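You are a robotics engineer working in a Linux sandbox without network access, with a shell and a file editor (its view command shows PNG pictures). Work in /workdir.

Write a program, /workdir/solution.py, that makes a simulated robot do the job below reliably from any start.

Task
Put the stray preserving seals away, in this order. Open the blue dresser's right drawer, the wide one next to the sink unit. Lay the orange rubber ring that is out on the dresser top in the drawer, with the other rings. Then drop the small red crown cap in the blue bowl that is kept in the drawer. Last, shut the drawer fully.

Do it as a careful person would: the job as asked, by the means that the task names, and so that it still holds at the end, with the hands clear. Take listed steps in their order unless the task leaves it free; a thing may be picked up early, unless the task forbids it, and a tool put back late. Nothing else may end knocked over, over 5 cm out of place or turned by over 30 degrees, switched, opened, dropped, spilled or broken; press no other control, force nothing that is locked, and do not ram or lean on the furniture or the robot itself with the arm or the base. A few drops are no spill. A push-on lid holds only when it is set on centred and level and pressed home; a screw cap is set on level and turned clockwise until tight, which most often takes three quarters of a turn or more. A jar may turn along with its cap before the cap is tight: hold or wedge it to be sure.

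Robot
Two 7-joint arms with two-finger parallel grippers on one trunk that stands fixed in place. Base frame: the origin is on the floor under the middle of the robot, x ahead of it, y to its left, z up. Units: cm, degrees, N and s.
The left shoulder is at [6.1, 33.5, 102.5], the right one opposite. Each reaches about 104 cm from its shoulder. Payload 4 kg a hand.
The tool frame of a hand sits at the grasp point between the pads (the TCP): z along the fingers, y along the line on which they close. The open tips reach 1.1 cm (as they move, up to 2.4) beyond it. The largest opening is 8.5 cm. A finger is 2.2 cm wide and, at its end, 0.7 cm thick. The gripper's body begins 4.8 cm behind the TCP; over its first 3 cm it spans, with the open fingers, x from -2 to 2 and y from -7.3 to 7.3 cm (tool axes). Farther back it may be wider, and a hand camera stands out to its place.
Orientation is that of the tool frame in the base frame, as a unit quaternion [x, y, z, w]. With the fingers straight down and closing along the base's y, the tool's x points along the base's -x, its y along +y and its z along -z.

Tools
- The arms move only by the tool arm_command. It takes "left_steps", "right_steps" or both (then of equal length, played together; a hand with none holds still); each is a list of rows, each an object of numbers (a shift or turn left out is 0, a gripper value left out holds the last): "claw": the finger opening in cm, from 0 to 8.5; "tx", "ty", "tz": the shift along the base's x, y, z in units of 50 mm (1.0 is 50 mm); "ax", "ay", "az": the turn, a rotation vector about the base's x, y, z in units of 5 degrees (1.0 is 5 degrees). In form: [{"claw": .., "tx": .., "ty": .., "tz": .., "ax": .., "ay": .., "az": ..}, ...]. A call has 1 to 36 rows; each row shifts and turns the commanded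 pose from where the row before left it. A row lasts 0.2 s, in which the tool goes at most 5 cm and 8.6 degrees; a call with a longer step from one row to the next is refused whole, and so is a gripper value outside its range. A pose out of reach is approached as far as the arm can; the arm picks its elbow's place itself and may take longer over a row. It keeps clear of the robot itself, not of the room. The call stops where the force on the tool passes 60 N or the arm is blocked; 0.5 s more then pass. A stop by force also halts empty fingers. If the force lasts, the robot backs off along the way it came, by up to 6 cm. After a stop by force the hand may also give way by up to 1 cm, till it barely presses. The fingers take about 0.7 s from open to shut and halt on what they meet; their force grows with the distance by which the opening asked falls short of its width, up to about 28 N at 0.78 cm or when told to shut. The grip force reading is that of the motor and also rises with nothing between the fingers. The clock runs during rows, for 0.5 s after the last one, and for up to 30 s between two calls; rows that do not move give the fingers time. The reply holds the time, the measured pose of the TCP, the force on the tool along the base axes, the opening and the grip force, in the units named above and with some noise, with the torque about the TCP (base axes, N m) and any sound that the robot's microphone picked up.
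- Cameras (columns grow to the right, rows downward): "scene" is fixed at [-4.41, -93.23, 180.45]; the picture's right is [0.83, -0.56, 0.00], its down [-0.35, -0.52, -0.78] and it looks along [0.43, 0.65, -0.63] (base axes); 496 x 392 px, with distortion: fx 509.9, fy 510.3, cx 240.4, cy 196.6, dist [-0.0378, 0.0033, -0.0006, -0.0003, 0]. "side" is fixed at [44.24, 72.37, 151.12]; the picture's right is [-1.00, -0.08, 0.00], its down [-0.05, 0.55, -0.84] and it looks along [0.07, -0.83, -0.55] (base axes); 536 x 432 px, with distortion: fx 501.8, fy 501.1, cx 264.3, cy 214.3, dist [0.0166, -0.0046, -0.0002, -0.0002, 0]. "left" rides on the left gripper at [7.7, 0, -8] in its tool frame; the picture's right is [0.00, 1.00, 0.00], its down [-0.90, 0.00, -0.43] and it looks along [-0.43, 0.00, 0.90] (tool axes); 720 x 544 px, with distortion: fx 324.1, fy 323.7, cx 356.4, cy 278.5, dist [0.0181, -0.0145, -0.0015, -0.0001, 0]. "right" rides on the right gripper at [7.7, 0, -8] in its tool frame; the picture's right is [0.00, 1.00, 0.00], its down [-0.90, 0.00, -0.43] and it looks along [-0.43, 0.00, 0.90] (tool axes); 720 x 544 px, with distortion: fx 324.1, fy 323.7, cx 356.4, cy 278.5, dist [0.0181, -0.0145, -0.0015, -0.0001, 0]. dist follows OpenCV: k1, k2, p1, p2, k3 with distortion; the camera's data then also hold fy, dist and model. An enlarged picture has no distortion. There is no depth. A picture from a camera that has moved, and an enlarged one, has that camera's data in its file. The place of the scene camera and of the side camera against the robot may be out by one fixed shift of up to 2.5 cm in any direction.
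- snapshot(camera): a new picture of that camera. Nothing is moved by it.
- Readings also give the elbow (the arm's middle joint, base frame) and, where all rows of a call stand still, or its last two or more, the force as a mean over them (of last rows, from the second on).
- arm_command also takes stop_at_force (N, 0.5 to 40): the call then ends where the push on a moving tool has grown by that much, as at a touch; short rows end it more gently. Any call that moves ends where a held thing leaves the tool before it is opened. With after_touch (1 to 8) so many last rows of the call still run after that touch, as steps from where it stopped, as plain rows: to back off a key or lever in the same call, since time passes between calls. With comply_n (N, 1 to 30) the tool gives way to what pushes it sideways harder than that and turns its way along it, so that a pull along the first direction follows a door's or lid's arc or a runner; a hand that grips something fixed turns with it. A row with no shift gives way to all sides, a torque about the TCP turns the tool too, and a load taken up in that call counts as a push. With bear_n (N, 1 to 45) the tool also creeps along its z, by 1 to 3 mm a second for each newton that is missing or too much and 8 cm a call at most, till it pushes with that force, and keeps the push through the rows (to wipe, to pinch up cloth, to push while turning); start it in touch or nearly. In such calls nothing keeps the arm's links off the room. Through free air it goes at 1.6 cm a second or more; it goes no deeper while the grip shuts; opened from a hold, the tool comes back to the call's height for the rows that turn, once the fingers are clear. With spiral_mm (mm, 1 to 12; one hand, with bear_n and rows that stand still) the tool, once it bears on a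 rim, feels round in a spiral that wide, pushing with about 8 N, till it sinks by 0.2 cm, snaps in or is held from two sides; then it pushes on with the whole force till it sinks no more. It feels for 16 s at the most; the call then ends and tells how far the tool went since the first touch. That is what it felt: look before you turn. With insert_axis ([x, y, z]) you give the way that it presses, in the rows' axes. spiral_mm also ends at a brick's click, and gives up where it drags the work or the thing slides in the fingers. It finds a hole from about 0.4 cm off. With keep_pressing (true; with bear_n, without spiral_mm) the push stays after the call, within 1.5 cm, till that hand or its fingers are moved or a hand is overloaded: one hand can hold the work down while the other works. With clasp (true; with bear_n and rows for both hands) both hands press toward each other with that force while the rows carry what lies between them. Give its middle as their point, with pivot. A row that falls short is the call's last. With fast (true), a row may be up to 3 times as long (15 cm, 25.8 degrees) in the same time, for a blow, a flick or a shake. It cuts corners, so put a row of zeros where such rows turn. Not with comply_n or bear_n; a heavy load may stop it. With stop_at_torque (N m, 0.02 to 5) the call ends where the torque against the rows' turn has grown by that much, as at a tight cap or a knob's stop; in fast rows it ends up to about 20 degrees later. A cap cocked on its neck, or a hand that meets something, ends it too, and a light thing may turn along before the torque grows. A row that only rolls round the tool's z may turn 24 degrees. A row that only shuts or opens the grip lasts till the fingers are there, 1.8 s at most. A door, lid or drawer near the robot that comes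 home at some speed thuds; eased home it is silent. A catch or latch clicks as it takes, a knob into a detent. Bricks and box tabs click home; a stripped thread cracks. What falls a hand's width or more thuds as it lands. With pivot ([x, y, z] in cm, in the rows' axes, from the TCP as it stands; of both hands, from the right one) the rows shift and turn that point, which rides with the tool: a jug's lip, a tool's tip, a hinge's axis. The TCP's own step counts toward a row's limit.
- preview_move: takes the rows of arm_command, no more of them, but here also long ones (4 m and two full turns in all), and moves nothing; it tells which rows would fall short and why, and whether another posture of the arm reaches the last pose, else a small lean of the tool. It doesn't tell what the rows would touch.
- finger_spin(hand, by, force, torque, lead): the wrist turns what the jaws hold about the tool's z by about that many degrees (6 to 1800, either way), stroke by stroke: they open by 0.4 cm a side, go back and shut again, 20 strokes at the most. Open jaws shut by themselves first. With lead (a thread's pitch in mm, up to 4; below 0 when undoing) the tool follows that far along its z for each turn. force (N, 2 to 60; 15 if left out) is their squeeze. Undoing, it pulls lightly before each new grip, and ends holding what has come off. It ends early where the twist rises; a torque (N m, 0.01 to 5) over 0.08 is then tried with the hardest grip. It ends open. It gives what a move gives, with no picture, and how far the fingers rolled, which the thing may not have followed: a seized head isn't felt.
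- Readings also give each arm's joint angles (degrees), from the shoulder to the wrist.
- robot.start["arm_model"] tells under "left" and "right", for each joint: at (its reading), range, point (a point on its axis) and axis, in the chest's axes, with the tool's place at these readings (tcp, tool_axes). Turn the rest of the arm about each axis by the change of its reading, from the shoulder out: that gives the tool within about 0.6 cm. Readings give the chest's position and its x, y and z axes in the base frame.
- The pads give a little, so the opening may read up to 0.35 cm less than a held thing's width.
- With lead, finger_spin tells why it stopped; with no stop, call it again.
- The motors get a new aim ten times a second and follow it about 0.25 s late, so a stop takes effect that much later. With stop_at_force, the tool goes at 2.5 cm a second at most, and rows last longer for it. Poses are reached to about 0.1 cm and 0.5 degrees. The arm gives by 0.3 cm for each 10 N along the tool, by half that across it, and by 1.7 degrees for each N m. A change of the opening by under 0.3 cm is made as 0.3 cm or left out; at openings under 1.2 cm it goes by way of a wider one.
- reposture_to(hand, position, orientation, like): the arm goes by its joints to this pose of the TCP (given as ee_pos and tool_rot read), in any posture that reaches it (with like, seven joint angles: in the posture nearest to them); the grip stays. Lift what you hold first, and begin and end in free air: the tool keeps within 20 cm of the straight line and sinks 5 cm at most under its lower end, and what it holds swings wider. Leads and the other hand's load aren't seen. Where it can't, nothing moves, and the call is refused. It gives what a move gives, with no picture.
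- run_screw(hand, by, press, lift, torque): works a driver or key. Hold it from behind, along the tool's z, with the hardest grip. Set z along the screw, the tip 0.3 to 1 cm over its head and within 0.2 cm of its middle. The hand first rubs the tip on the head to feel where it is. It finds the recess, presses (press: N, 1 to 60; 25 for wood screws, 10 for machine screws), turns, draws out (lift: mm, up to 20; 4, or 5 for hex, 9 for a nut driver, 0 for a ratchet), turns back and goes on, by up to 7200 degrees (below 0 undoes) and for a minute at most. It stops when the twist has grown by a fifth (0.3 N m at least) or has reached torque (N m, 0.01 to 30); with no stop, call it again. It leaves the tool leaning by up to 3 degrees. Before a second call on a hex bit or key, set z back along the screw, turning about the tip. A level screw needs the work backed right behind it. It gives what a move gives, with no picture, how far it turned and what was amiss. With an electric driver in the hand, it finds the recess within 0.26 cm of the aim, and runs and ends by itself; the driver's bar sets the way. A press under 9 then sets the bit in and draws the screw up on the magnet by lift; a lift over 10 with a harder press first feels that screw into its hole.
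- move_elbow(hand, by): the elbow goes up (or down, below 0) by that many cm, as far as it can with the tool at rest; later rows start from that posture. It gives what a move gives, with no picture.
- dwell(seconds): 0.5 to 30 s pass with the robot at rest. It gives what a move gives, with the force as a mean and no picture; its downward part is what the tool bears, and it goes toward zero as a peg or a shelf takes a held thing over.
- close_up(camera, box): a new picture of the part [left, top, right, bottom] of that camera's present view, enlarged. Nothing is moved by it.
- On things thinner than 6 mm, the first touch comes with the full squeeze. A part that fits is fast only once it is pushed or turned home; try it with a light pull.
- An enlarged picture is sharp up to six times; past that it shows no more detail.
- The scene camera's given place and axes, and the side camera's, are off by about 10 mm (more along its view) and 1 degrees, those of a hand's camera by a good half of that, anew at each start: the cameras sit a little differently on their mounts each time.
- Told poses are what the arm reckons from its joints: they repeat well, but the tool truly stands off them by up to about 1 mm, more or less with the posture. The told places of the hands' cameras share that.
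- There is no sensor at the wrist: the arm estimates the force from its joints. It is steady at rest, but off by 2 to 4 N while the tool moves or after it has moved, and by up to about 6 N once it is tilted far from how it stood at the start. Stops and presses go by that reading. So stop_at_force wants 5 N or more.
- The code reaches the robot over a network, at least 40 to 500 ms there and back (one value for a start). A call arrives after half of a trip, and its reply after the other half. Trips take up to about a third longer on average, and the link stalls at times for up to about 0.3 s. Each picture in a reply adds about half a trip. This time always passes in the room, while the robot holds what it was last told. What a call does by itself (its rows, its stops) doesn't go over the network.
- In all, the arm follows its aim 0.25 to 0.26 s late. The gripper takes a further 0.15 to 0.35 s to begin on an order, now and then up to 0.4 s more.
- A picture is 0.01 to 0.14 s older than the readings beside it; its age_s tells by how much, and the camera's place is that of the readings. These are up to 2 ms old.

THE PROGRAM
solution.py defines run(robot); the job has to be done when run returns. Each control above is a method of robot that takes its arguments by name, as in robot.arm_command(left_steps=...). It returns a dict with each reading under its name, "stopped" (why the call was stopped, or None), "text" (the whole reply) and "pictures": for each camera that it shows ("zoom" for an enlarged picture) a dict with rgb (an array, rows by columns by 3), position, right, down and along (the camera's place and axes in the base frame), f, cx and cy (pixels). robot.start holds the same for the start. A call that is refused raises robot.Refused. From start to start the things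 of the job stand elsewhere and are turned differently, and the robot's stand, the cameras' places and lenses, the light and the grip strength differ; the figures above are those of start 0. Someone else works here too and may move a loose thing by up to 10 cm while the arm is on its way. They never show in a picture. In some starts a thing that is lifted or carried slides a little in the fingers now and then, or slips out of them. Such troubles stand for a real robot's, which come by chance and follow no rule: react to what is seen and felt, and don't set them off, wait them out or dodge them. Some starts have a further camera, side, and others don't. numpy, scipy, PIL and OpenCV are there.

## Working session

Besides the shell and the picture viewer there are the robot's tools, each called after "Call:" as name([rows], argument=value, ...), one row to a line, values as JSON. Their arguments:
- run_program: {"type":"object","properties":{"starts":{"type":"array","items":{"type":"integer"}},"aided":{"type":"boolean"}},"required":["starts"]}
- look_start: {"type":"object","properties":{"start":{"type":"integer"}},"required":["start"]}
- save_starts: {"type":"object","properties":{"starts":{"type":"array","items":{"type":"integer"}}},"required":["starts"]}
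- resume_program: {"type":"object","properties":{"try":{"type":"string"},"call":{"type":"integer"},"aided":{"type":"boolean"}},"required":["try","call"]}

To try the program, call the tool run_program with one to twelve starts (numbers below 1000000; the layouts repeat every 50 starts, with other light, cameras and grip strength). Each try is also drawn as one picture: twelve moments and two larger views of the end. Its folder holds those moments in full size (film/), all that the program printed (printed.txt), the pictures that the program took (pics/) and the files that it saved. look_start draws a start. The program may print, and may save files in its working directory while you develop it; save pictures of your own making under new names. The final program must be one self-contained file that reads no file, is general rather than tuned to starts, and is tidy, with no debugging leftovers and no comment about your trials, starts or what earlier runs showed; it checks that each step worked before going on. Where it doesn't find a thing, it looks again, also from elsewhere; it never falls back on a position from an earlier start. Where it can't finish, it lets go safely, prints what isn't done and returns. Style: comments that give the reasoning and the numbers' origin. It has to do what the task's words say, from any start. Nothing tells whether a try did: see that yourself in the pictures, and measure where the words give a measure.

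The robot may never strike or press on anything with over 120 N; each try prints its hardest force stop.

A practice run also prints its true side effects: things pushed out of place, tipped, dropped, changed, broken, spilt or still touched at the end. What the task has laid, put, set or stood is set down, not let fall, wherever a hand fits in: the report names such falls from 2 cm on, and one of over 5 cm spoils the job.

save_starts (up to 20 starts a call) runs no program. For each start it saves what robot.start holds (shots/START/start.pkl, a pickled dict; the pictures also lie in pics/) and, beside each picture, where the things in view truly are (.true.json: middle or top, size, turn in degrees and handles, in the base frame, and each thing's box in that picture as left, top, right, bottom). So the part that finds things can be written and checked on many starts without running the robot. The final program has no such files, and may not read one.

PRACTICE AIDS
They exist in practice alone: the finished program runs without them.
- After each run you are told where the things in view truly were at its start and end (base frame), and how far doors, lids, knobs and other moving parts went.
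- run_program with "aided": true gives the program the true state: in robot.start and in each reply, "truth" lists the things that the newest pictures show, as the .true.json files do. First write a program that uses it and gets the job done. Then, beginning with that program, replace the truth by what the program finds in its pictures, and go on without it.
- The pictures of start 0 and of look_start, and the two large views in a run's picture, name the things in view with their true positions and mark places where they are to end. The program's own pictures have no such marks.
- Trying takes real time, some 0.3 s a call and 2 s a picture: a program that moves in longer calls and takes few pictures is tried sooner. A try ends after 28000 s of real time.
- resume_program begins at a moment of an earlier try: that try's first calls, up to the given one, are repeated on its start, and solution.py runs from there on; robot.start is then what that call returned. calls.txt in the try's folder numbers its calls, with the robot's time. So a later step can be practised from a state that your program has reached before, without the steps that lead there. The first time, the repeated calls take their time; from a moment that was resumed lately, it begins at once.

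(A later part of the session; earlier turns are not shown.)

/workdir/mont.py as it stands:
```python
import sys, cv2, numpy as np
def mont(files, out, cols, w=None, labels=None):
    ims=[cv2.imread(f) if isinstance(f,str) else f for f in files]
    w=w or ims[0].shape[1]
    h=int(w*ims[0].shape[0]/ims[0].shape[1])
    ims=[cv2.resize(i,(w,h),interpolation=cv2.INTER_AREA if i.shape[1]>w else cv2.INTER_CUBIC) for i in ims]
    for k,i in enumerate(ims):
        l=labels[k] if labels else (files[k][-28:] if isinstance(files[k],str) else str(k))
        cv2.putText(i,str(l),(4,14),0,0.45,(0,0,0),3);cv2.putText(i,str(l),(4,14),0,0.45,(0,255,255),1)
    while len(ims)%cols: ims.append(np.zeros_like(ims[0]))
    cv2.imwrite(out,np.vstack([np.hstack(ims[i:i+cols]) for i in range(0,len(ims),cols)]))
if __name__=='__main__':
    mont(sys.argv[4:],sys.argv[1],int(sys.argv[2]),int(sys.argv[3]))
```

```bash
cd /workdir && cat src/26_chart.py src/30_body.py
```

```text
class Chart:
    """A picture laid flat on a level plane, in which things on that plane keep their shape."""

    CELL = 0.15
    # Against the white of the room, ring and cap measure 0.6 to 1.5 in `red`, and the
    # glossy bowl 0.3 to 0.8 in `blue`; top and drawer lining stay within 0.1 of zero.
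    RED, BLUE = 0.33, 0.22

    def __init__(self, view, dresser, z):
        self.points = grid(np.arange(-40, 48, self.CELL), np.arange(-30, 56, self.CELL), z)
        pixels = view.project(dresser.to_base(self.points))
        pixels[dresser.hides(self.points.astype(np.float32), view.position)] = -1e4
        self.light = sample(view.light, pixels)
        self.known = np.isfinite(self.light)
        self.red = sample(view.red, pixels) > self.RED
        self.blue = sample(view.blue, pixels) > self.BLUE

    def within(self, centre, inner, outer):
        """The cells between two radii around a point."""
        radius = np.linalg.norm(self.points[..., :2] - centre[:2], axis=2)
        return (radius >= inner) & (radius <= outer)

    def share(self, mask, inner, outer):
        """For each cell, how much of the band between two radii around it is in a mask."""
        steps = np.arange(-int(outer / self.CELL), int(outer / self.CELL) + 1) * self.CELL
        radius = np.hypot(*np.meshgrid(steps, steps))
        band = ((radius >= inner) & (radius <= outer)).astype(np.float32)
        return cv2.filter2D(mask.astype(np.float32), -1, band / band.sum(),
                            borderType=cv2.BORDER_CONSTANT)

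    def circles(self, mask, filled, empty, in_sight):
        """Centres, best first, around which a mask fills one band and leaves others empty.

        At least the share `in_sight` of the filled band has to be in the picture.
        """
        def filling(band):
            return self.share(mask, *band) / np.maximum(self.share(self.known, *band), 0.05)

        score = filling(filled) - np.max([filling(band) for band in empty], axis=0)
        score[self.share(self.known, *filled) < in_sight] = 0
        centres = []
        while score.max() > 0.6:
            near = self.within(self.points[np.unravel_index(score.argmax(), score.shape)], 0, 1.5)
            centres.append(self.points[near & (score > score.max() - 0.05)].mean(axis=0))
            score[near] = 0
        return centres

    def things(self):
        """The cells on which something lies: coloured, or dark and under 2.5 cm wide.

        The second finds the steel clips by their dark parts, and passes over shadows.
        """
        light = np.where(self.known, self.light, 0).astype(np.float32)
        dark = cv2.morphologyEx(light, cv2.MORPH_BLACKHAT, np.ones((17, 17), np.uint8)) > 0.3
        return self.red | self.blue | (dark & self.known)


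# A thing to be pinched: how far from its centre the jaws take it, how wide it is there,
# and the opening that leaves them 1.1 to 1.3 cm of play on either side.
Thing = namedtuple("Thing", "name radius width opening")
RING = Thing("the ring", RING_RADIUS, RING_THICK, 3.2)
CAP = Thing("the cap", 0, 2 * CAP_RADIUS, 5.2)
HALF_HEIGHT = 0.3  # of both


def find(thing, view, dresser, z):
    """Centres of the rings or caps that lie on a surface at height z, or are held there."""
    chart = Chart(view, dresser, z + HALF_HEIGHT)
    if thing is RING:
        wall, *beside = ((RING_RADIUS + d - 0.2, RING_RADIUS + d + 0.2) for d in (0, -1.1, 1.1))
        centres = chart.circles(chart.red, wall, beside, 0.35)
    else:
        beside = [(CAP_RADIUS + 0.3, CAP_RADIUS + 1.0)]
        centres = chart.circles(chart.red, (0, CAP_RADIUS), beside, 0.8)
    return [np.r_[centre[:2], z] for centre in centres]


def find_bowl(view, dresser):
    """The middle of the bowl's floor, found from its rim; or None."""
    chart = Chart(view, dresser, BOWL_RIM_Z)
    inside, outside = (BOWL_RADIUS - 1.2, BOWL_RADIUS), (BOWL_RADIUS, BOWL_RADIUS + 1.2)
    centres = [centre for centre in chart.circles(chart.blue, inside, [outside], 0.4)
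               if in_drawer(centre, dresser)]
    return np.r_[centres[0][:2], BOWL_FLOOR_Z] if centres else None


def cap_in_bowl(view, dresser, bowl):
    """Whether red shows through the bowl's mouth; a third of the cap's 7 cm2 will do."""
    chart = Chart(view, dresser, BOWL_RIM_Z)
    return np.sum(chart.red & chart.within(bowl, 0, BOWL_RADIUS - 1)) * chart.CELL ** 2 > 2


def on_top(point):
    return TOP_EDGE_X - 0.5 < point[0] and TOP_RIGHT_Y < point[1]


def in_drawer(point, dresser):
    return FRONT_THICK - dresser.drawn < point[0] and abs(point[1]) < FLOOR_HALF


def gap_between(a, b):
    return np.linalg.norm(np.subtract(a[:2], b[:2]))


def free_spots(chart, taken, dresser, rings):
    """[(centre, cost)]: up to five places on the open floor, close beside the given rings."""
    reach = RING_RADIUS + RING_THICK / 2
    # 1.2 cm from the walls and 1 cm from other things allow for a slide in the fingers.
    xs = np.arange(WALL_X - dresser.drawn + reach + 1.2, TOP_EDGE_X - reach - 1, 0.5)
    side = FLOOR_HALF - reach - 1.2
    spots = grid(xs, np.arange(-side, side, 0.5), FLOOR_Z).reshape(-1, 3)
    x, y = chart.points[..., 0], chart.points[..., 1]
    floor = (x > WALL_X - dresser.drawn + 1.5) & (np.abs(y) < FLOOR_HALF - 1.5)
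    room = cKDTree(chart.points[floor & (taken | ~chart.known)][:, :2]).query(spots[:, :2])[0]
    rated = [(spot, min((gap_between(spot, ring) - 2 * reach for ring in rings), default=0) / 3)
             for spot in spots[room > reach + 1]]
    chosen = []
    for spot, cost in sorted(rated, key=lambda entry: entry[1]):
        if all(gap_between(spot, other) > 3 for other, _ in chosen):
            chosen.append((spot, cost))
    return chosen[:5]


# ----------------------------------------------------------------------------
# Moving the robot
# ----------------------------------------------------------------------------

class Body:
    """The robot's controls, with planning and with a check on each move."""

    def __init__(self, robot):
        self.robot = robot
        self.reading = robot.start
        self.arms = {side: Arm(side, robot.start) for side in SIDES}
        self.dresser = None
        self.parked = {}      # a posture out of the way for each arm

    def joints(self, side):
        return np.array(self.reading[f"{side}_joint angles"])

    def opening(self, side):
        return self.reading[f"{side}_opening"]

    def force(self, side):
        return np.array(self.reading[f"{side}_wrist_force"])

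    def pose(self, side):
        axes = Rotation.from_quat(self.reading[f"{side}_tool_rot"]).as_matrix()
        return make_pose(axes, self.reading[f"{side}_ee_pos"])

    def tips(self, side):
        """The middle between the finger tips, in dresser coordinates."""
        tip = [0, 0, tip_length(self.opening(side))]
        return self.dresser.to_local(transform(self.pose(side), tip))

    def send(self, side, rows, **options):
        """Play rows, 36 to a call; returns why the robot stopped, or None."""
        for k in range(0, len(rows), 36):
            self.reading = self.robot.arm_command(**{f"{side}_steps": rows[k:k + 36]}, **options)
            dbg(self, side, options)
            if self.reading["stopped"]:
                return self.reading["stopped"]
        return None

    def rows_to(self, side, goal, speed):
        shift, spin = pose_steps(self.pose(side), goal)
        # A row lasts 0.2 s, and counts in units of 5 cm and 5 degrees.
        count = int(max(np.linalg.norm(shift) / (0.2 * speed), np.linalg.norm(spin) / 5)) + 1
        row = np.r_[shift, spin] / 5 / count
        return [dict(zip(("tx", "ty", "tz", "ax", "ay", "az"), row.tolist()))] * count

    def go(self, side, goal, speed=12.0):
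        """Move in a straight line. The arm may fall short silently, so that is checked."""
        for _ in range(2):
            stopped = self.send(side, self.rows_to(side, goal, speed))
            shift, spin = pose_steps(self.pose(side), goal)
            if np.linalg.norm(shift) < 0.5 and np.linalg.norm(spin) < 2.5:
                return
            if stopped:
                break
        raise Trouble(f"the {side} hand fell {np.linalg.norm(shift):.1f} cm short ({stopped})")

    def feel(self, side, shift, force=6.0, speed=1.0):
        """Shift slowly till something is touched; returns whether it was.

        A stop comes 0.25 s late, so 1 cm/s keeps the push near 15 N at 0.3 cm per 10 N.
        """
        rows = self.rows_to(side, shifted(self.pose(side), shift), speed)
        return self.send(side, rows, stop_at_force=force) is not None

    def grip(self, side, opening):
        """Set the fingers, and return the opening that they come to."""
        if abs(self.opening(side) - opening) > 0.15:
            self.send(side, [{"claw": float(opening)}])
        return self.opening(side)

    def space(self, side, hand, other_posture):
        others = self.arms[OTHER[side]].all_balls(other_posture)
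        return Space(self.arms[side], self.dresser, others, hand)

    def path_to(self, side, posture, opening):
        space = self.space(side, hand_balls(opening, True), self.joints(OTHER[side]))
        return space.find_path(self.joints(side), posture)

    def travel(self, side, path):
        """Go through postures. Hops of 40 degrees at most keep the arm on the planned line."""
        for start, goal in zip(path, path[1:]):
            hops = int(np.abs(goal - start).max() / 40) + 1
            for posture in np.linspace(start, goal, hops + 1)[1:]:
                self.hop(side, posture)

    def hop(self, side, posture, splits=2):
        if np.abs(posture - self.joints(side)).max() < 0.5:
            return
        pose = self.arms[side].forward(posture[None])[0][0]
        try:
            self.reading = self.robot.reposture_to(
                hand=side, position=pose[:3, 3].tolist(), like=posture.tolist(),
                orientation=Rotation.from_matrix(pose[:3, :3]).as_quat().tolist())
        except self.robot.Refused as refusal:
            print('REFUSED', refusal, np.round(posture))
            if splits == 0:
                raise Trouble(f"the {side} arm refused a posture ({refusal})") from refusal
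            self.hop(side, (self.joints(side) + posture) / 2, splits - 1)
            self.hop(side, posture, splits - 1)
        dbg(self, side, 'hop err %.1f' % np.abs(posture - self.joints(side)).max())
        if self.reading["stopped"]:
            raise Trouble(f"the {side} arm was stopped ({self.reading['stopped']})")

    def rank(self, ways, opening):
        """Rate ways, cheapest first, till those left cannot beat the best one."""
        ways = sorted(ways, key=lambda way: way.cost)
        hand, rated = hand_balls(opening, False), []
        for k in range(0, len(ways), 120):
            if rated and rated[0][0] < ways[k].cost + 1.0:
                break
            for side in SIDES:
                own = [way for way in ways[k:k + 120] if way.side == side]
                other = self.parked.get(OTHER[side], self.joints(OTHER[side]))
                if own:
                    space = self.space(side, hand, other)
                    rated += rate_ways(space, own, self.joints(side))
            rated.sort(key=lambda entry: entry[0])
        return rated

    def begin(self, rated, opening, what):
        """Bring an arm to the first pose of the best way that it can get to."""
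        for cost, way, posture in rated[:8]:
            side = way.side
            self.park(OTHER[side])
            path = self.path_to(side, posture, opening)
            print('PLAN', what, way.side, round(cost, 2), way.note, np.round(posture), path and len(path))
            if path:
                self.grip(side, opening)
                self.travel(side, path)
                self.go(side, way.poses[0])
                return way
        raise Trouble(f"no clear way to {what}")

    def choose_parking(self):
        """Find each arm a place beside its shoulder, high and away from the work."""
        for side, sign in zip(SIDES, (1, -1)):
            ways = []
            for ahead, out, spin in itertools.product((2, 10, 18, 26), (50, 56, 62, 68),
                                                      (-90, 0, 90, 180)):
                pose = make_pose(turn([0, 0, spin]) @ FINGERS_DOWN, [ahead, sign * out, 114])
                ways.append(Way(side, [pose, pose], cost=(abs(out - 62) + abs(ahead - 18)) / 10))
            rated = self.rank(ways, FULL_OPENING)
            if not rated:
                raise Trouble(f"no room to park the {side} arm")
            self.parked[side] = rated[0][2]

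    def park(self, side):
        place = self.arms[side].forward(self.parked[side][None])[0][0, :3, 3]
        if np.linalg.norm(self.pose(side)[:3, 3] - place) > 3:
            path = self.path_to(side, self.parked[side], self.opening(side))
            if not path:
                raise Trouble(f"no clear way to park the {side} arm")
            self.travel(side, path)

    def withdraw(self, side):
        """Take a hand out of a tight place, by the straight move that has the most room."""
        pose = self.pose(side)
        space = self.space(side, hand_balls(self.opening(side), True), self.joints(OTHER[side]))
        if space.hand_gap(pose[None], self.dresser.drawn)[0] > 2:
            return

        def room(shift):
            poses = np.array([shifted(pose, share * shift) for share in np.linspace(0.1, 1, 10)])
            return np.minimum(space.hand_gap(poses, self.dresser.drawn), 3).sum()

        back, out = -pose[:3, 2], -self.dresser.inward
        shifts = 7 * unit(np.array([back, UP, out, back + UP, back + out, UP + out]))
        self.go(side, shifted(pose, max(shifts, key=room)), speed=5)
```

```bash
cd /workdir && cat src/50_job.py src/90_dbg.py; cat mk.sh pl.sh vm.py
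```

```text
# ----------------------------------------------------------------------------
# The job
# ----------------------------------------------------------------------------

RAIL_OPENING = 3.2    # 1 cm of play on either side of the rail
FIRST_PULL = 8.5      # makes a gap in which the shut fingers have 2 cm on either side
HOVER = 5.0           # a thing is aimed at from this far back along the fingers
CARRY = 3.0           # height at which it is then carried over what lies below
HEADINGS = (0, -15, 15, -30, 30, -45, 45)
TRIES = 8             # of each step


def widest_opening(dresser):
    """How far to open: 1.2 cm short of the end stop, or of the robot's own plate."""
    rail = np.linspace([-RAIL_DEPTH, -FRONT_HALF, RAIL_Z], [-RAIL_DEPTH, FRONT_HALF, RAIL_Z], 110)
    plate = np.array(PLATE)
    for drawn in np.arange(0, TRAVEL - 1.2, 0.25):
        ahead = dresser.to_base(rail - [drawn, 0, 0])
        if box_distance(ahead, plate[::2], plate[1::2]).min() < 1.2:
            break
    return float(drawn)


def corner_ahead(axes, direction, opening):
    """How far the foremost finger corner stands ahead of the middle between the tips."""
    return (FINGER_HALF * abs(axes[:, 0] @ direction)
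            + (opening / 2 + FINGER_THICK) * abs(axes[:, 1] @ direction))


def at_height(pose, z):
    """The pose raised or lowered till the shut finger tips are at height z."""
    return shifted(pose, (z - transform(pose, [0, 0, tip_length(0)])[2]) * UP)


class Job:
    """The steps of the task. Each raises Trouble if it fails, and can then be tried again."""

    def __init__(self, robot):
        self.robot = robot
        self.body = Body(robot)
        self.errors = {side: mount_error(robot.start["pictures"][side], self.body.pose(side),
                                         self.body.opening(side)) for side in SIDES}
        self.dresser = None
        self.first_chart = None   # the drawer's floor before anything was put in,
        self.kept_rings = []      # the rings that lay there,
        self.spots = []           # and the free places beside them
        self.bowl = None
        self.ring_set_down = False
        self.cap_let_go = False
        self.held = None          # (hand, thing, the poses passed since it was picked up)

    # -- looking -------------------------------------------------------------

    def view(self, side, picture=None):
        if picture is None:
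            picture = self.robot.snapshot(camera=side)["pictures"][side]
        dump(self, side, picture)
        return View(picture, self.errors[side]).blank_hand(self.body.pose(side),
                                                           self.body.opening(side))

    def look(self, target, lean, heading, distance, what):
        """Aim a hand camera at a local point, with the hand held about as asked."""
        ways, tilt = [], np.radians(CAMERA_TILT)
        for side, more, aside, farther in itertools.product(SIDES, (0, -8, 8), HEADINGS, (0, -5, 5)):
            axes = self.dresser.hand_axes(lean + more, heading + aside)
            back = CAMERA_AT + (distance + farther) * np.array([-np.sin(tilt), 0, np.cos(tilt)])
            pose = make_pose(axes, self.dresser.to_base(target) - axes @ back)
            cost = abs(more) / 12 + abs(aside) / 15 + abs(farther) / 8
            ways.append(Way(side, [pose, pose], cost=cost, note=(more, aside, farther)))
        way = self.body.begin(self.body.rank(ways, FULL_OPENING), FULL_OPENING, f"look at {what}")
        return self.view(way.side)

    def look_at_top(self, place=0):
        """Look from the middle (place 0), from the left (1) or from the right (2)."""
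        y, heading = ((5, 0), (25, -15), (-10, 25))[place % 3]
        # Aimed at the front edge, the whole top lies in the picture's upper half,
        # which the fingers do not hide.
        view = self.look([-3, y, TOP_UNDER_Z], 60, heading, 40, "the dresser top")
        self.dresser.bottle = find_bottle(view, self.dresser) or self.dresser.bottle
        return view

    def look_in_drawer(self, place=0):
        y = (0, 12, -12)[place % 3]
        # For the same reason this is aimed just behind the drawer's front.
        return self.look([3 - self.dresser.drawn, y, FRONT_TOP_Z], 28, 0, 32, "the drawer")

    def find_dresser(self, attempt):
        """Use the start's pictures; else draw the hands back, tilt the cameras up, and look again."""
        body, pictures = self.body, self.robot.start["pictures"]
        if attempt > 0:
            pictures = {}
            for side in SIDES:
                _, y, z = body.pose(side)[:3, 3]
                axes = turn([0, 0, (0, 25, -25)[attempt % 3] * (attempt > 2)]) @ turn([0, -20 * (attempt > 1), 0])
                body.go(side, make_pose(axes @ FINGERS_DOWN, [30, y, z]))
        dresser = find_dresser([self.view(side, pictures.get(side)) for side in SIDES])
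        if dresser is None:
            raise Trouble("the dresser was not seen")
        self.dresser = body.dresser = dresser
        body.choose_parking()
        print('DRESSER', np.round(dresser.place, 2), {k: np.round(e, 2).tolist() for k, e in self.errors.items()})

    def search(self, thing):
        """Look for a thing on the top and, as it may have slipped, in the drawer.

        Returns its centre and the other things around it, as points.
        """
        dresser = self.dresser
        for place in range(3):
            view = self.look_at_top(place)
            found = [centre for centre in find(thing, view, dresser, TOP_Z) if on_top(centre)]
            if not found:
                view = self.look_in_drawer(place)
                found = self.strays_in_drawer(thing, view)
            if found:
                chart = Chart(view, dresser, found[0][2] + HALF_HEIGHT)
                # 0.8 cm more takes in the thing's own shadow.
                own = thing.width / 2 + 0.8
                others = chart.things() & ~chart.within(found[0], thing.radius - own, thing.radius + own)
                if found[0][2] < TOP_Z and self.bowl is not None:
                    others |= chart.within(self.bowl, 0, BOWL_RADIUS + 1)
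                print('FOUND', thing.name, np.round(found[0], 2))
                return found[0], chart.points[others][:, :2]
        raise Trouble(f"{thing.name} was not seen")

    def strays_in_drawer(self, thing, view):
        found = [centre for centre in find(thing, view, self.dresser, FLOOR_Z)
                 if in_drawer(centre, self.dresser)]
        if thing is CAP:
            if cap_in_bowl(view, self.dresser, self.bowl):
                return [self.bowl]
            return found

        def new(centre):
            """How much of this ring lies where there was bare floor at first."""
            wall = self.first_chart.within(centre, RING_RADIUS - 0.2, RING_RADIUS + 0.2)
            return np.mean((self.first_chart.known & ~self.first_chart.red)[wall])

        def apart(centre):
            return min((gap_between(centre, ring) for ring in self.kept_rings), default=99)

        return sorted((centre for centre in found if new(centre) > 0.4 and apart(centre) > 1.5),
                      key=apart, reverse=True)

    # -- the drawer ----------------------------------------------------------

    def open_drawer(self, attempt):
        dresser, wide = self.dresser, widest_opening(self.dresser)
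        if dresser.drawn < FIRST_PULL - 1:
            self.pull_rail()
        if dresser.drawn < wide - 2:
            self.pull_front(wide)
        view = self.look_in_drawer(attempt)
        drawn = find_drawn(view, dresser)
        if drawn is None:
            raise Trouble("the open drawer's front was not seen")
        # The hand's own travel is the finer measure, where the picture bears it out.
        if abs(drawn - dresser.drawn) > 1:
            dresser.drawn = drawn
        if drawn < wide - 2:
            raise Trouble(f"the drawer came out only {drawn:.0f} cm")
        self.survey_drawer(view)

    def survey_drawer(self, view):
        """Note what the drawer holds, and where there is room for one more ring."""
        dresser = self.dresser
        self.first_chart = Chart(view, dresser, FLOOR_Z + HALF_HEIGHT)
        self.kept_rings = [c for c in find(RING, view, dresser, FLOOR_Z) if in_drawer(c, dresser)]
        self.bowl = find_bowl(view, dresser)
        self.spots = free_spots(self.first_chart, self.first_chart.things(), dresser, self.kept_rings)
        print('SURVEY', dresser.drawn, np.round(self.kept_rings, 1)[:, :2].tolist(), self.bowl, [np.round(s[:2], 1).tolist() for s, _ in self.spots])
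        if not self.spots:
            raise Trouble("no free place was seen in the drawer")

    def pull_rail(self):
        """Pinch the rail from above and below, and draw the drawer out a hand's width.

        The rail has no gap behind it, so the fingers have to lie level. A level hand
        would soon back into the robot's plate, which is why this pull is short.
        """
        body, dresser = self.body, self.dresser
        ways, inward = [], dresser.inward
        for side, y, lean, heading, roll in itertools.product(
                SIDES, range(-21, 22, 7), (90, 82, 75), HEADINGS + (-54, 54), (-90, 90)):
            axes = dresser.hand_axes(lean, heading, roll)
            corner = corner_ahead(axes, inward, RAIL_OPENING)
            tip = [-corner - 0.3, y, RAIL_Z + 0.7 * axes[2, 2]]
            held = dresser.tip_pose(tip, axes, RAIL_OPENING)
            clear = shifted(held, -(FIRST_PULL + RAIL_DEPTH + 0.5) * inward)
            cost = abs(heading) / 40 + abs(y) / 25 + (90 - lean) / 7
            ways.append(Way(side, [clear, held, shifted(held, -FIRST_PULL * inward), clear],
                            [dresser.drawn, 0, FIRST_PULL, FIRST_PULL], cost, corner))
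        way = body.begin(body.rank(ways, RAIL_OPENING), RAIL_OPENING, "the drawer's rail")
        side = way.side
        body.go(side, shifted(way.poses[1], -1.2 * inward), speed=6)
        dresser.drawn = 0.0  # had it been ajar, the fingers have pushed it to
        touched = body.feel(side, 3 * inward)
        off = body.tips(side)[0] + way.note
        print('FRONT', off)
        if not touched or abs(off) > 1:
            raise Trouble("the drawer's front was not felt where it was seen")
        dresser.move_to(*(dresser.place + off * inward))  # the touch is finer than the picture
        body.go(side, shifted(body.pose(side), -0.35 * inward))
        holds = abs(body.grip(side, 0) - RAIL_THICK) < 0.5
        if holds:
            dresser.drawn = FIRST_PULL
            body.go(side, shifted(body.pose(side), -FIRST_PULL * inward), speed=5)
            holds = body.opening(side) > RAIL_THICK / 2
        body.grip(side, RAIL_OPENING)
        body.go(side, way.poses[3])
        if not holds:
            dresser.drawn = min(dresser.drawn, FIRST_PULL - 2)  # it stopped somewhere on the way
            raise Trouble("the fingers did not keep hold of the drawer's rail")

    def pull_front(self, wide):
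        """Hook the shut fingers behind the drawer's front, from above, and draw it wide."""
        body, dresser = self.body, self.dresser
        ways, inward, start = [], dresser.inward, dresser.drawn
        depth, play = 1.6, 1.4  # that deep, the tips stay above the box wall and the bowl
        for side, y, lean, heading, roll in itertools.product(
                SIDES, range(-16, 17, 8), (10, 20, 30), (0, -20, 20, -45, 45), (0, 180)):
            axes = dresser.hand_axes(lean, heading, roll)
            # A leaning finger meets the front's upper edge with its flank.
            behind = FRONT_THICK + (corner_ahead(axes, inward, 0) + depth * axes[:, 2] @ inward) / -axes[2, 2]
            hooked = dresser.tip_pose([behind + play - start, y, FRONT_TOP_Z - depth], axes, 0)
            out = shifted(hooked, (start - wide - play) * inward)
            poses = [shifted(hooked, -6 * axes[:, 2]), hooked, out,
                     shifted(out, play * inward - 6 * axes[:, 2])]
            ways.append(Way(side, poses, [start, start, wide, wide],
                            abs(y) / 20 + abs(lean - 20) / 30 + abs(heading) / 150, (y, lean, heading, roll)))
        way = body.begin(body.rank(ways, 0), 0, "the drawer's front")
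        side = way.side
        if body.feel(side, way.poses[1][:3, 3] - way.poses[0][:3, 3], force=10, speed=2):
            body.go(side, way.poses[0])
            dresser.drawn = min(find_drawn(self.view(side), dresser) or 0, start + 1)
            raise Trouble("the fingers did not get behind the drawer's front")
        try:
            body.go(side, way.poses[2], speed=5)
        finally:
            dresser.drawn = wide - max(0, (body.pose(side) - way.poses[2])[:3, 3] @ inward)
        body.go(side, shifted(body.pose(side), play * inward))
        body.go(side, way.poses[3])

    def shut_drawer(self, attempt):
        # One posture seldom serves for the whole way, so the push is made in two.
        if self.dresser.drawn > 18:
            self.push_front(14)
        self.push_front(0)
        if find_drawn(self.look_at_top(), self.dresser):
            raise Trouble("the drawer still stands out")

    def push_front(self, until):
        """Push the drawer in with the shut finger tips, till it is `until` cm out."""
        body, dresser = self.body, self.dresser
        ways, inward, start = [], dresser.inward, dresser.drawn
        for side, y, lean, heading, roll in itertools.product(
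                SIDES, range(-18, 19, 9), (20, 35, 50, 65), (0, -30, 30, -60, 60), (0, 180)):
            axes = dresser.hand_axes(lean, heading, roll)
            corner = corner_ahead(axes, inward, 0)
            touching = dresser.tip_pose([-start - corner, y, FRONT_TOP_Z - 3], axes, 0)
            home = shifted(touching, (start - until) * inward)
            poses = [shifted(touching, 5 * UP - 2.5 * inward), shifted(touching, -2.5 * inward),
                     touching, home, shifted(home, -5 * inward)]
            ways.append(Way(side, poses, [start, start, start, until, until],
                            abs(y) / 20 + abs(lean - 50) / 30 + abs(heading) / 60, corner))
        way = body.begin(body.rank(ways, 0), 0, "push the drawer")
        side = way.side
        body.go(side, way.poses[1], speed=6)
        try:
            body.go(side, shifted(way.poses[3], -1.2 * (until == 0) * inward), speed=5)
            # It runs with 4 N, so 12 N more is its stop. At this pace it comes home silently.
            stopped = until == 0 and body.feel(side, 2.4 * inward, force=12, speed=0.4)
        finally:
            dresser.drawn = float(np.clip(-body.tips(side)[0] - way.note, 0, start))
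        print('SHUT AT', body.tips(side)[0] + way.note)
        body.go(side, way.poses[4])
        if until == 0 and (not stopped or dresser.drawn > 0.3):
            raise Trouble(f"the drawer stopped {dresser.drawn:.1f} cm short of shut")

    # -- picking up and carrying ---------------------------------------------

    def pinch_pose(self, thing, centre, wall, lean, heading):
        """The pose that holds a thing on a surface; a ring by its left (1) or right (-1) wall.

        The lowest finger corners then stand on the surface. A leaning pad meets a flat
        thing only with a triangle at that corner, whose middle is put on the thing.
        """
        sin, cos = np.sin(np.radians(lean)), np.cos(np.radians(lean))
        middle = (min(HALF_HEIGHT * cos / max(sin, 1e-3), 2 * FINGER_HALF * cos)
                  - HALF_HEIGHT * sin / cos) / 2
        tip = centre + turn([0, 0, heading]) @ [FINGER_HALF * cos - middle, wall * thing.radius,
                                                FINGER_HALF * sin]
        return self.dresser.tip_pose(tip, self.dresser.hand_axes(lean, heading), thing.width)

    def grasps(self, thing, centre, others, leans):
        """[(cost, pose, (wall, lean, heading))], dearer where a finger would meet something."""
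        tree, grasps = cKDTree(np.vstack([others, [99, 99]])), []
        fingers = [(x, s * (y + FINGER_THICK) / 2, tip_length(thing.width))
                   for x in (-0.8, 0, 0.8) for s in (-1, 1) for y in (thing.width + 1, thing.opening)]
        for style in itertools.product((-1, 1) if thing.radius else (0,), leans,
                                       HEADINGS + (-60, 60, -80, 80)):
            pose = self.pinch_pose(thing, centre, *style)
            feet = self.dresser.to_local(transform(pose, fingers))
            room = tree.query(feet[:, :2])[0].min()
            cost = style[1] / 28 + abs(style[2]) / 45 + 8 * shortfall(room, 1.0)
            if centre[2] == TOP_Z and feet[:, 0].max() < TOP_EDGE_X + 1:
                cost += 3  # no surface to feel there
            grasps.append((cost, pose, style))
        return grasps

    def carry_poses(self, grasp, centre, goal):
        """Hover, grasp, hover, and on to a pose over the goal.

        From the top, the thing first comes in line with the goal and only then passes
        the front edge, so that it is never over the room's floor.
        """
        hover = shifted(grasp, -HOVER * grasp[:3, 2])
        height = CARRY + (TOP_Z if centre[2] == TOP_Z else BOWL_RIM_Z)
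        over = at_height(goal, height)
        inside = min(centre[0], 5) - self.dresser.to_local(over[:3, 3])[0]
        inside = max(inside, 0) * (centre[2] == TOP_Z)
        in_line = at_height(make_pose(grasp[:3, :3], over[:3, 3] + inside * self.dresser.inward), height)
        return [hover, grasp, hover, in_line, over]

    def aim(self, thing, side, centre, tolerance):
        """A thing's centre as the hand's camera sees it now."""
        found = [c for c in find(thing, self.view(side), self.dresser, centre[2])
                 if gap_between(c, centre) < tolerance]
        if not found:
            raise Trouble(f"{thing.name} no longer lies where it was seen")
        print('AIM', np.round(found[0], 2))
        return min(found, key=lambda c: gap_between(c, centre))

    def pick_up(self, thing, centre, rated):
        """Take a thing by the best of the rated ways, and carry it over its goal."""
        body = self.body
        way = body.begin(rated, thing.opening, thing.name)
        side, grasp = way.side, way.poses[1]
        near = self.aim(thing, side, centre, 1.5)
        grasp = shifted(grasp, self.dresser.frame[:3, :3] @ (near - centre))
        # The tips come forward as they shut, so they feel the surface from farther on.
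        longer = (tip_length(thing.width) - tip_length(thing.opening)) * grasp[:3, 2]
        body.go(side, shifted(grasp, longer + 1.0 * UP), speed=6)
        self.aim(thing, side, near, 0.7)
        touched = body.feel(side, -1.7 * UP)
        high = (body.pose(side)[:3, 3] - grasp[:3, 3] - longer)[2]
        print('TOUCH', touched, round(high, 2))
        if high > 0.35:
            raise Trouble(f"a finger came down on something beside {thing.name}")
        body.go(side, shifted(grasp, (high * touched + 0.05) * UP))
        width = body.grip(side, 0)
        print('GRIP', width)
        self.held = side, thing, [body.pose(side)]
        # The pads give, so the opening may read 0.35 cm less than the thing's width.
        if abs(width - thing.width) > 0.45:
            raise Trouble(f"the fingers shut to {width:.1f} cm, not on {thing.name}")
        self.carry(shifted(body.pose(side), 1.5 * UP), 5)
        self.carry(way.poses[2], 6)
        for pose in way.poses[3:5]:
            self.carry(pose, 10)
        return way

    def holds(self):
        return self.body.opening(self.held[0]) > 0.15

    def carry(self, pose, speed):
        side, thing, passed = self.held
        try:
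            self.body.go(side, pose, speed)
        except Trouble:
            if self.holds():
                raise
        if not self.holds():
            raise Trouble(f"{thing.name} slipped out of the fingers")
        passed.append(pose)

    def let_go(self):
        """Open just enough to be free of the thing, without touching what lies beside it."""
        side, thing, _ = self.held
        self.body.grip(side, thing.width + 1.4)
        self.held = None

    def make_safe(self):
        """After trouble: take a held thing back to where it lay, and get the hands clear."""
        if self.held:
            side, _, passed = self.held
            for pose in passed[::-1]:
                if self.holds():
                    self.body.go(side, pose, speed=6)
            self.let_go()
        if self.dresser:
            for side in SIDES:
                if abs(self.body.opening(side) - RAIL_THICK) < 0.5:
                    self.body.grip(side, RAIL_OPENING)
                self.body.withdraw(side)

    # -- the ring and the cap ------------------------------------------------

    def ring_ways(self, centre, others, spots, leans):
        """Ways to move the ring to one of the spots. It keeps its lean, and so stays level."""
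        ways = []
        for cost, grasp, (wall, lean, heading) in self.grasps(RING, centre, others, leans):
            for (spot, price), swing in itertools.product(spots, (0, -30, 30)):
                laid = self.pinch_pose(RING, spot, wall, lean, heading + swing)
                away = shifted(laid, 12 * UP if spot[2] < TOP_Z else -HOVER * laid[:3, 2])
                poses = self.carry_poses(grasp, centre, laid) + [laid, away]
                ways += [Way(side, poses, None, cost + price + abs(swing) / 60, spot) for side in SIDES]
        return self.body.rank(ways, RING.opening)

    def move_ring(self, centre, rated):
        body = self.body
        way = self.pick_up(RING, centre, rated)
        side, spot, (over, laid, away) = way.side, way.note, way.poses[4:]
        # It may have slid in the fingers, so its place in them is measured.
        lifted = spot + (over - laid)[2, 3] * UP
        for held in find(RING, self.view(side), self.dresser, lifted[2]):
            print('HELD', np.round(held - lifted, 2))
            if gap_between(held, lifted) < 1.5:
                laid = shifted(laid, self.dresser.frame[:3, :3] @ (lifted - held))
        self.carry(shifted(laid, 1.5 * UP), 8)
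        touched = body.feel(side, -2.2 * UP)
        print('SET', touched, np.round(body.pose(side)[:3, 3] - laid[:3, 3], 2))
        if not self.holds():
            raise Trouble("the ring slipped out of the fingers")
        if body.pose(side)[2, 3] > laid[2, 3] + 1:
            raise Trouble("the ring met something before it was down")
        body.go(side, shifted(body.pose(side), 0.1 * UP))
        self.let_go()
        self.ring_set_down = spot[2] == FLOOR_Z
        body.go(side, shifted(body.pose(side), 2 * UP), speed=6)
        body.go(side, away)
        return self.aim(RING, side, spot, 2.5)

    def lay_ring(self, attempt):
        centre, others = self.search(RING)
        if centre[2] == FLOOR_Z and self.ring_set_down:
            return
        rated = self.ring_ways(centre, others, self.spots, (0, 10, 20))
        if centre[2] == TOP_Z and (not rated or rated[0][0] > 7):
            # Far back under the upper cupboard the hand has to lean more than the drawer
            # has room for. The ring is then brought to the front and taken anew.
            stages = [(np.array([5.0, y, TOP_Z]), abs(y - centre[1]) / 20) for y in range(-15, 31, 5)
                      if np.linalg.norm(others - [5, y], axis=1).min(initial=99) > RING_RADIUS + 1.5]
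            stages = sorted(stages, key=lambda stage: stage[1])[:4]
            leaning = self.ring_ways(centre, others, stages, (20, 30, 40, 50, 57))
            if leaning and centre[0] > 8:
                centre = self.move_ring(centre, leaning)
                rated = self.ring_ways(centre, others, self.spots, (0, 10, 20, 30))
        if centre[2] == FLOOR_Z and not rated:
            print("The ring slipped into the drawer, out of reach; it is left where it lies.")
            return
        self.move_ring(centre, rated)

    def drop_cap(self, attempt):
        body, dresser = self.body, self.dresser
        if self.bowl is None:
            self.bowl = find_bowl(self.look_in_drawer(attempt + 2), dresser)
            if self.bowl is None:
                raise Trouble("the blue bowl was not seen")
        centre, others = self.search(CAP)
        if centre is self.bowl:
            return
        ways = []
        for cost, grasp, (_, lean, heading) in self.grasps(CAP, centre, others, (0, 10, 20, 30, 40, 50, 57)):
            # The bowl lies at or under the top's edge, so the hand reaches in aslant, if need
            # be only over the bowl's near slope, which is higher and from which the cap slides in.
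            for end_lean, swing, short in itertools.product((30, 45, 58), (0, -30, 30), (0, 2, 3.5)):
                point = self.bowl + [-short, 0, 0.7 + 0.4 * short + (end_lean - 30) / 25]
                low = self.pinch_pose(CAP, point, 0, end_lean, heading + swing)
                outside = shifted(low, 8 * low[:3, 2] / low[2, 2])
                poses = self.carry_poses(grasp, centre, shifted(outside, -2 * dresser.inward))
                price = abs(swing) / 60 + short / 1.5 + (end_lean - 30) / 25
                ways += [Way(side, poses + [outside, low], None, cost + price, (lean, heading, end_lean, swing, short)) for side in SIDES]
        way = self.pick_up(CAP, centre, body.rank(ways, CAP.opening))
        side, (outside, low) = way.side, way.poses[5:]
        self.carry(outside, 10)
        bowl = find_bowl(self.view(side), dresser)
        print('BOWL', bowl, self.bowl)
        if bowl is None or gap_between(bowl, self.bowl) > 1.2:
            self.bowl = bowl
            raise Trouble("the bowl no longer stands where it was seen")
        self.carry(low, 6)
        self.let_go()
        body.go(side, outside)
        if not cap_in_bowl(self.view(side), dresser, self.bowl):
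            raise Trouble("the cap was not seen in the bowl")

    def attempt(self, step):
        """Try a step till it works, and return whether it did."""
        for attempt in range(TRIES):
            try:
                step(attempt)
                return True
            except (Trouble, self.robot.Refused) as trouble:
                print(f"Trouble: {trouble}.")
            try:
                self.make_safe()
            except (Trouble, self.robot.Refused) as trouble:
                print(f"Trouble in getting clear: {trouble}.")
        return False


def run(robot):
    job = Job(robot)
    steps = [("find the dresser", job.find_dresser),
             ("open the drawer", job.open_drawer),
             ("lay the ring in the drawer", job.lay_ring),
             ("drop the cap in the bowl", job.drop_cap),
             ("shut the drawer", job.shut_drawer)]
    for k, (_, step) in enumerate(steps):
        if not job.attempt(step):
            print("Not done: " + ", ".join(name for name, _ in steps[k:]) + ".")
            return
    print("Done: the ring and the cap are put away and the drawer is shut.")


def dbg(body, side, extra):
    r = body.reading
    t = body.tips(side) if body.dresser else 0
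    F = body.force(side) @ body.dresser.frame[:3, :3] if body.dresser else 0
    sound = [v for k, v in r.items() if 'sound' in k or 'heard' in k]
    print(f"  t{r['time']:.0f} {side[0]} tip", np.round(t, 2).tolist(), 'F', np.round(F, 1).tolist(), 'o', r[side + '_opening'], r[side + '_gripper_force'],
          'q', np.round(body.joints(side)).astype(int).tolist(), extra or '', (r['stopped'] or '')[:160], sound or '')


DUMPS = [0]
def dump(job, side, picture):
    import pickle
    DUMPS[0] += 1; d = job.dresser
    print('VIEW', DUMPS[0], side)
    pickle.dump(dict(side=side, picture=picture, pose=job.body.pose(side), opening=job.body.opening(side), error=job.errors[side],
                     place=d and d.place.copy(), drawn=d and d.drawn), open('view%02d.pkl' % DUMPS[0], 'wb'))


import builtins
def print(*a, **k):
    with open('log.txt', 'a') as f: builtins.print(*a, **k, file=f)
    if isinstance(a[0], str) and a[0].startswith(('Trouble', 'Done', 'Not done', 'The ', 'REFUSED')): builtins.print(*a, **k)
cat src/00_head.py src/10_arm.py src/20_camera.py src/25_find.py src/26_chart.py src/30_body.py src/50_job.py src/90_dbg.py > solution.py
# filtered log of a run
grep -vE "^  t[0-9]+ |^VIEW" $1/log.txt | sed 's/np.float64//g' | cut -c1-${2:-170}
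grep -E "thud|click|crack" $1/log.txt | sed -E 's/ F \[.*(\[[^]]*\]) *$/ \1/' | cut -c1-120
import sys,pickle,cv2
from mont import mont
cols=int(sys.argv[1]); w=int(sys.argv[2]); ims=[]; L=[]
for a in sys.argv[3:]:
    if not a.isdigit(): d=a; continue
    ims.append(pickle.load(open(f'runs/{d}/view{int(a):02d}.pkl','rb'))['picture']['rgb'][...,::-1].copy()); L.append(d+' '+a)
mont(ims,'v/m1.png',cols,w,L)
```

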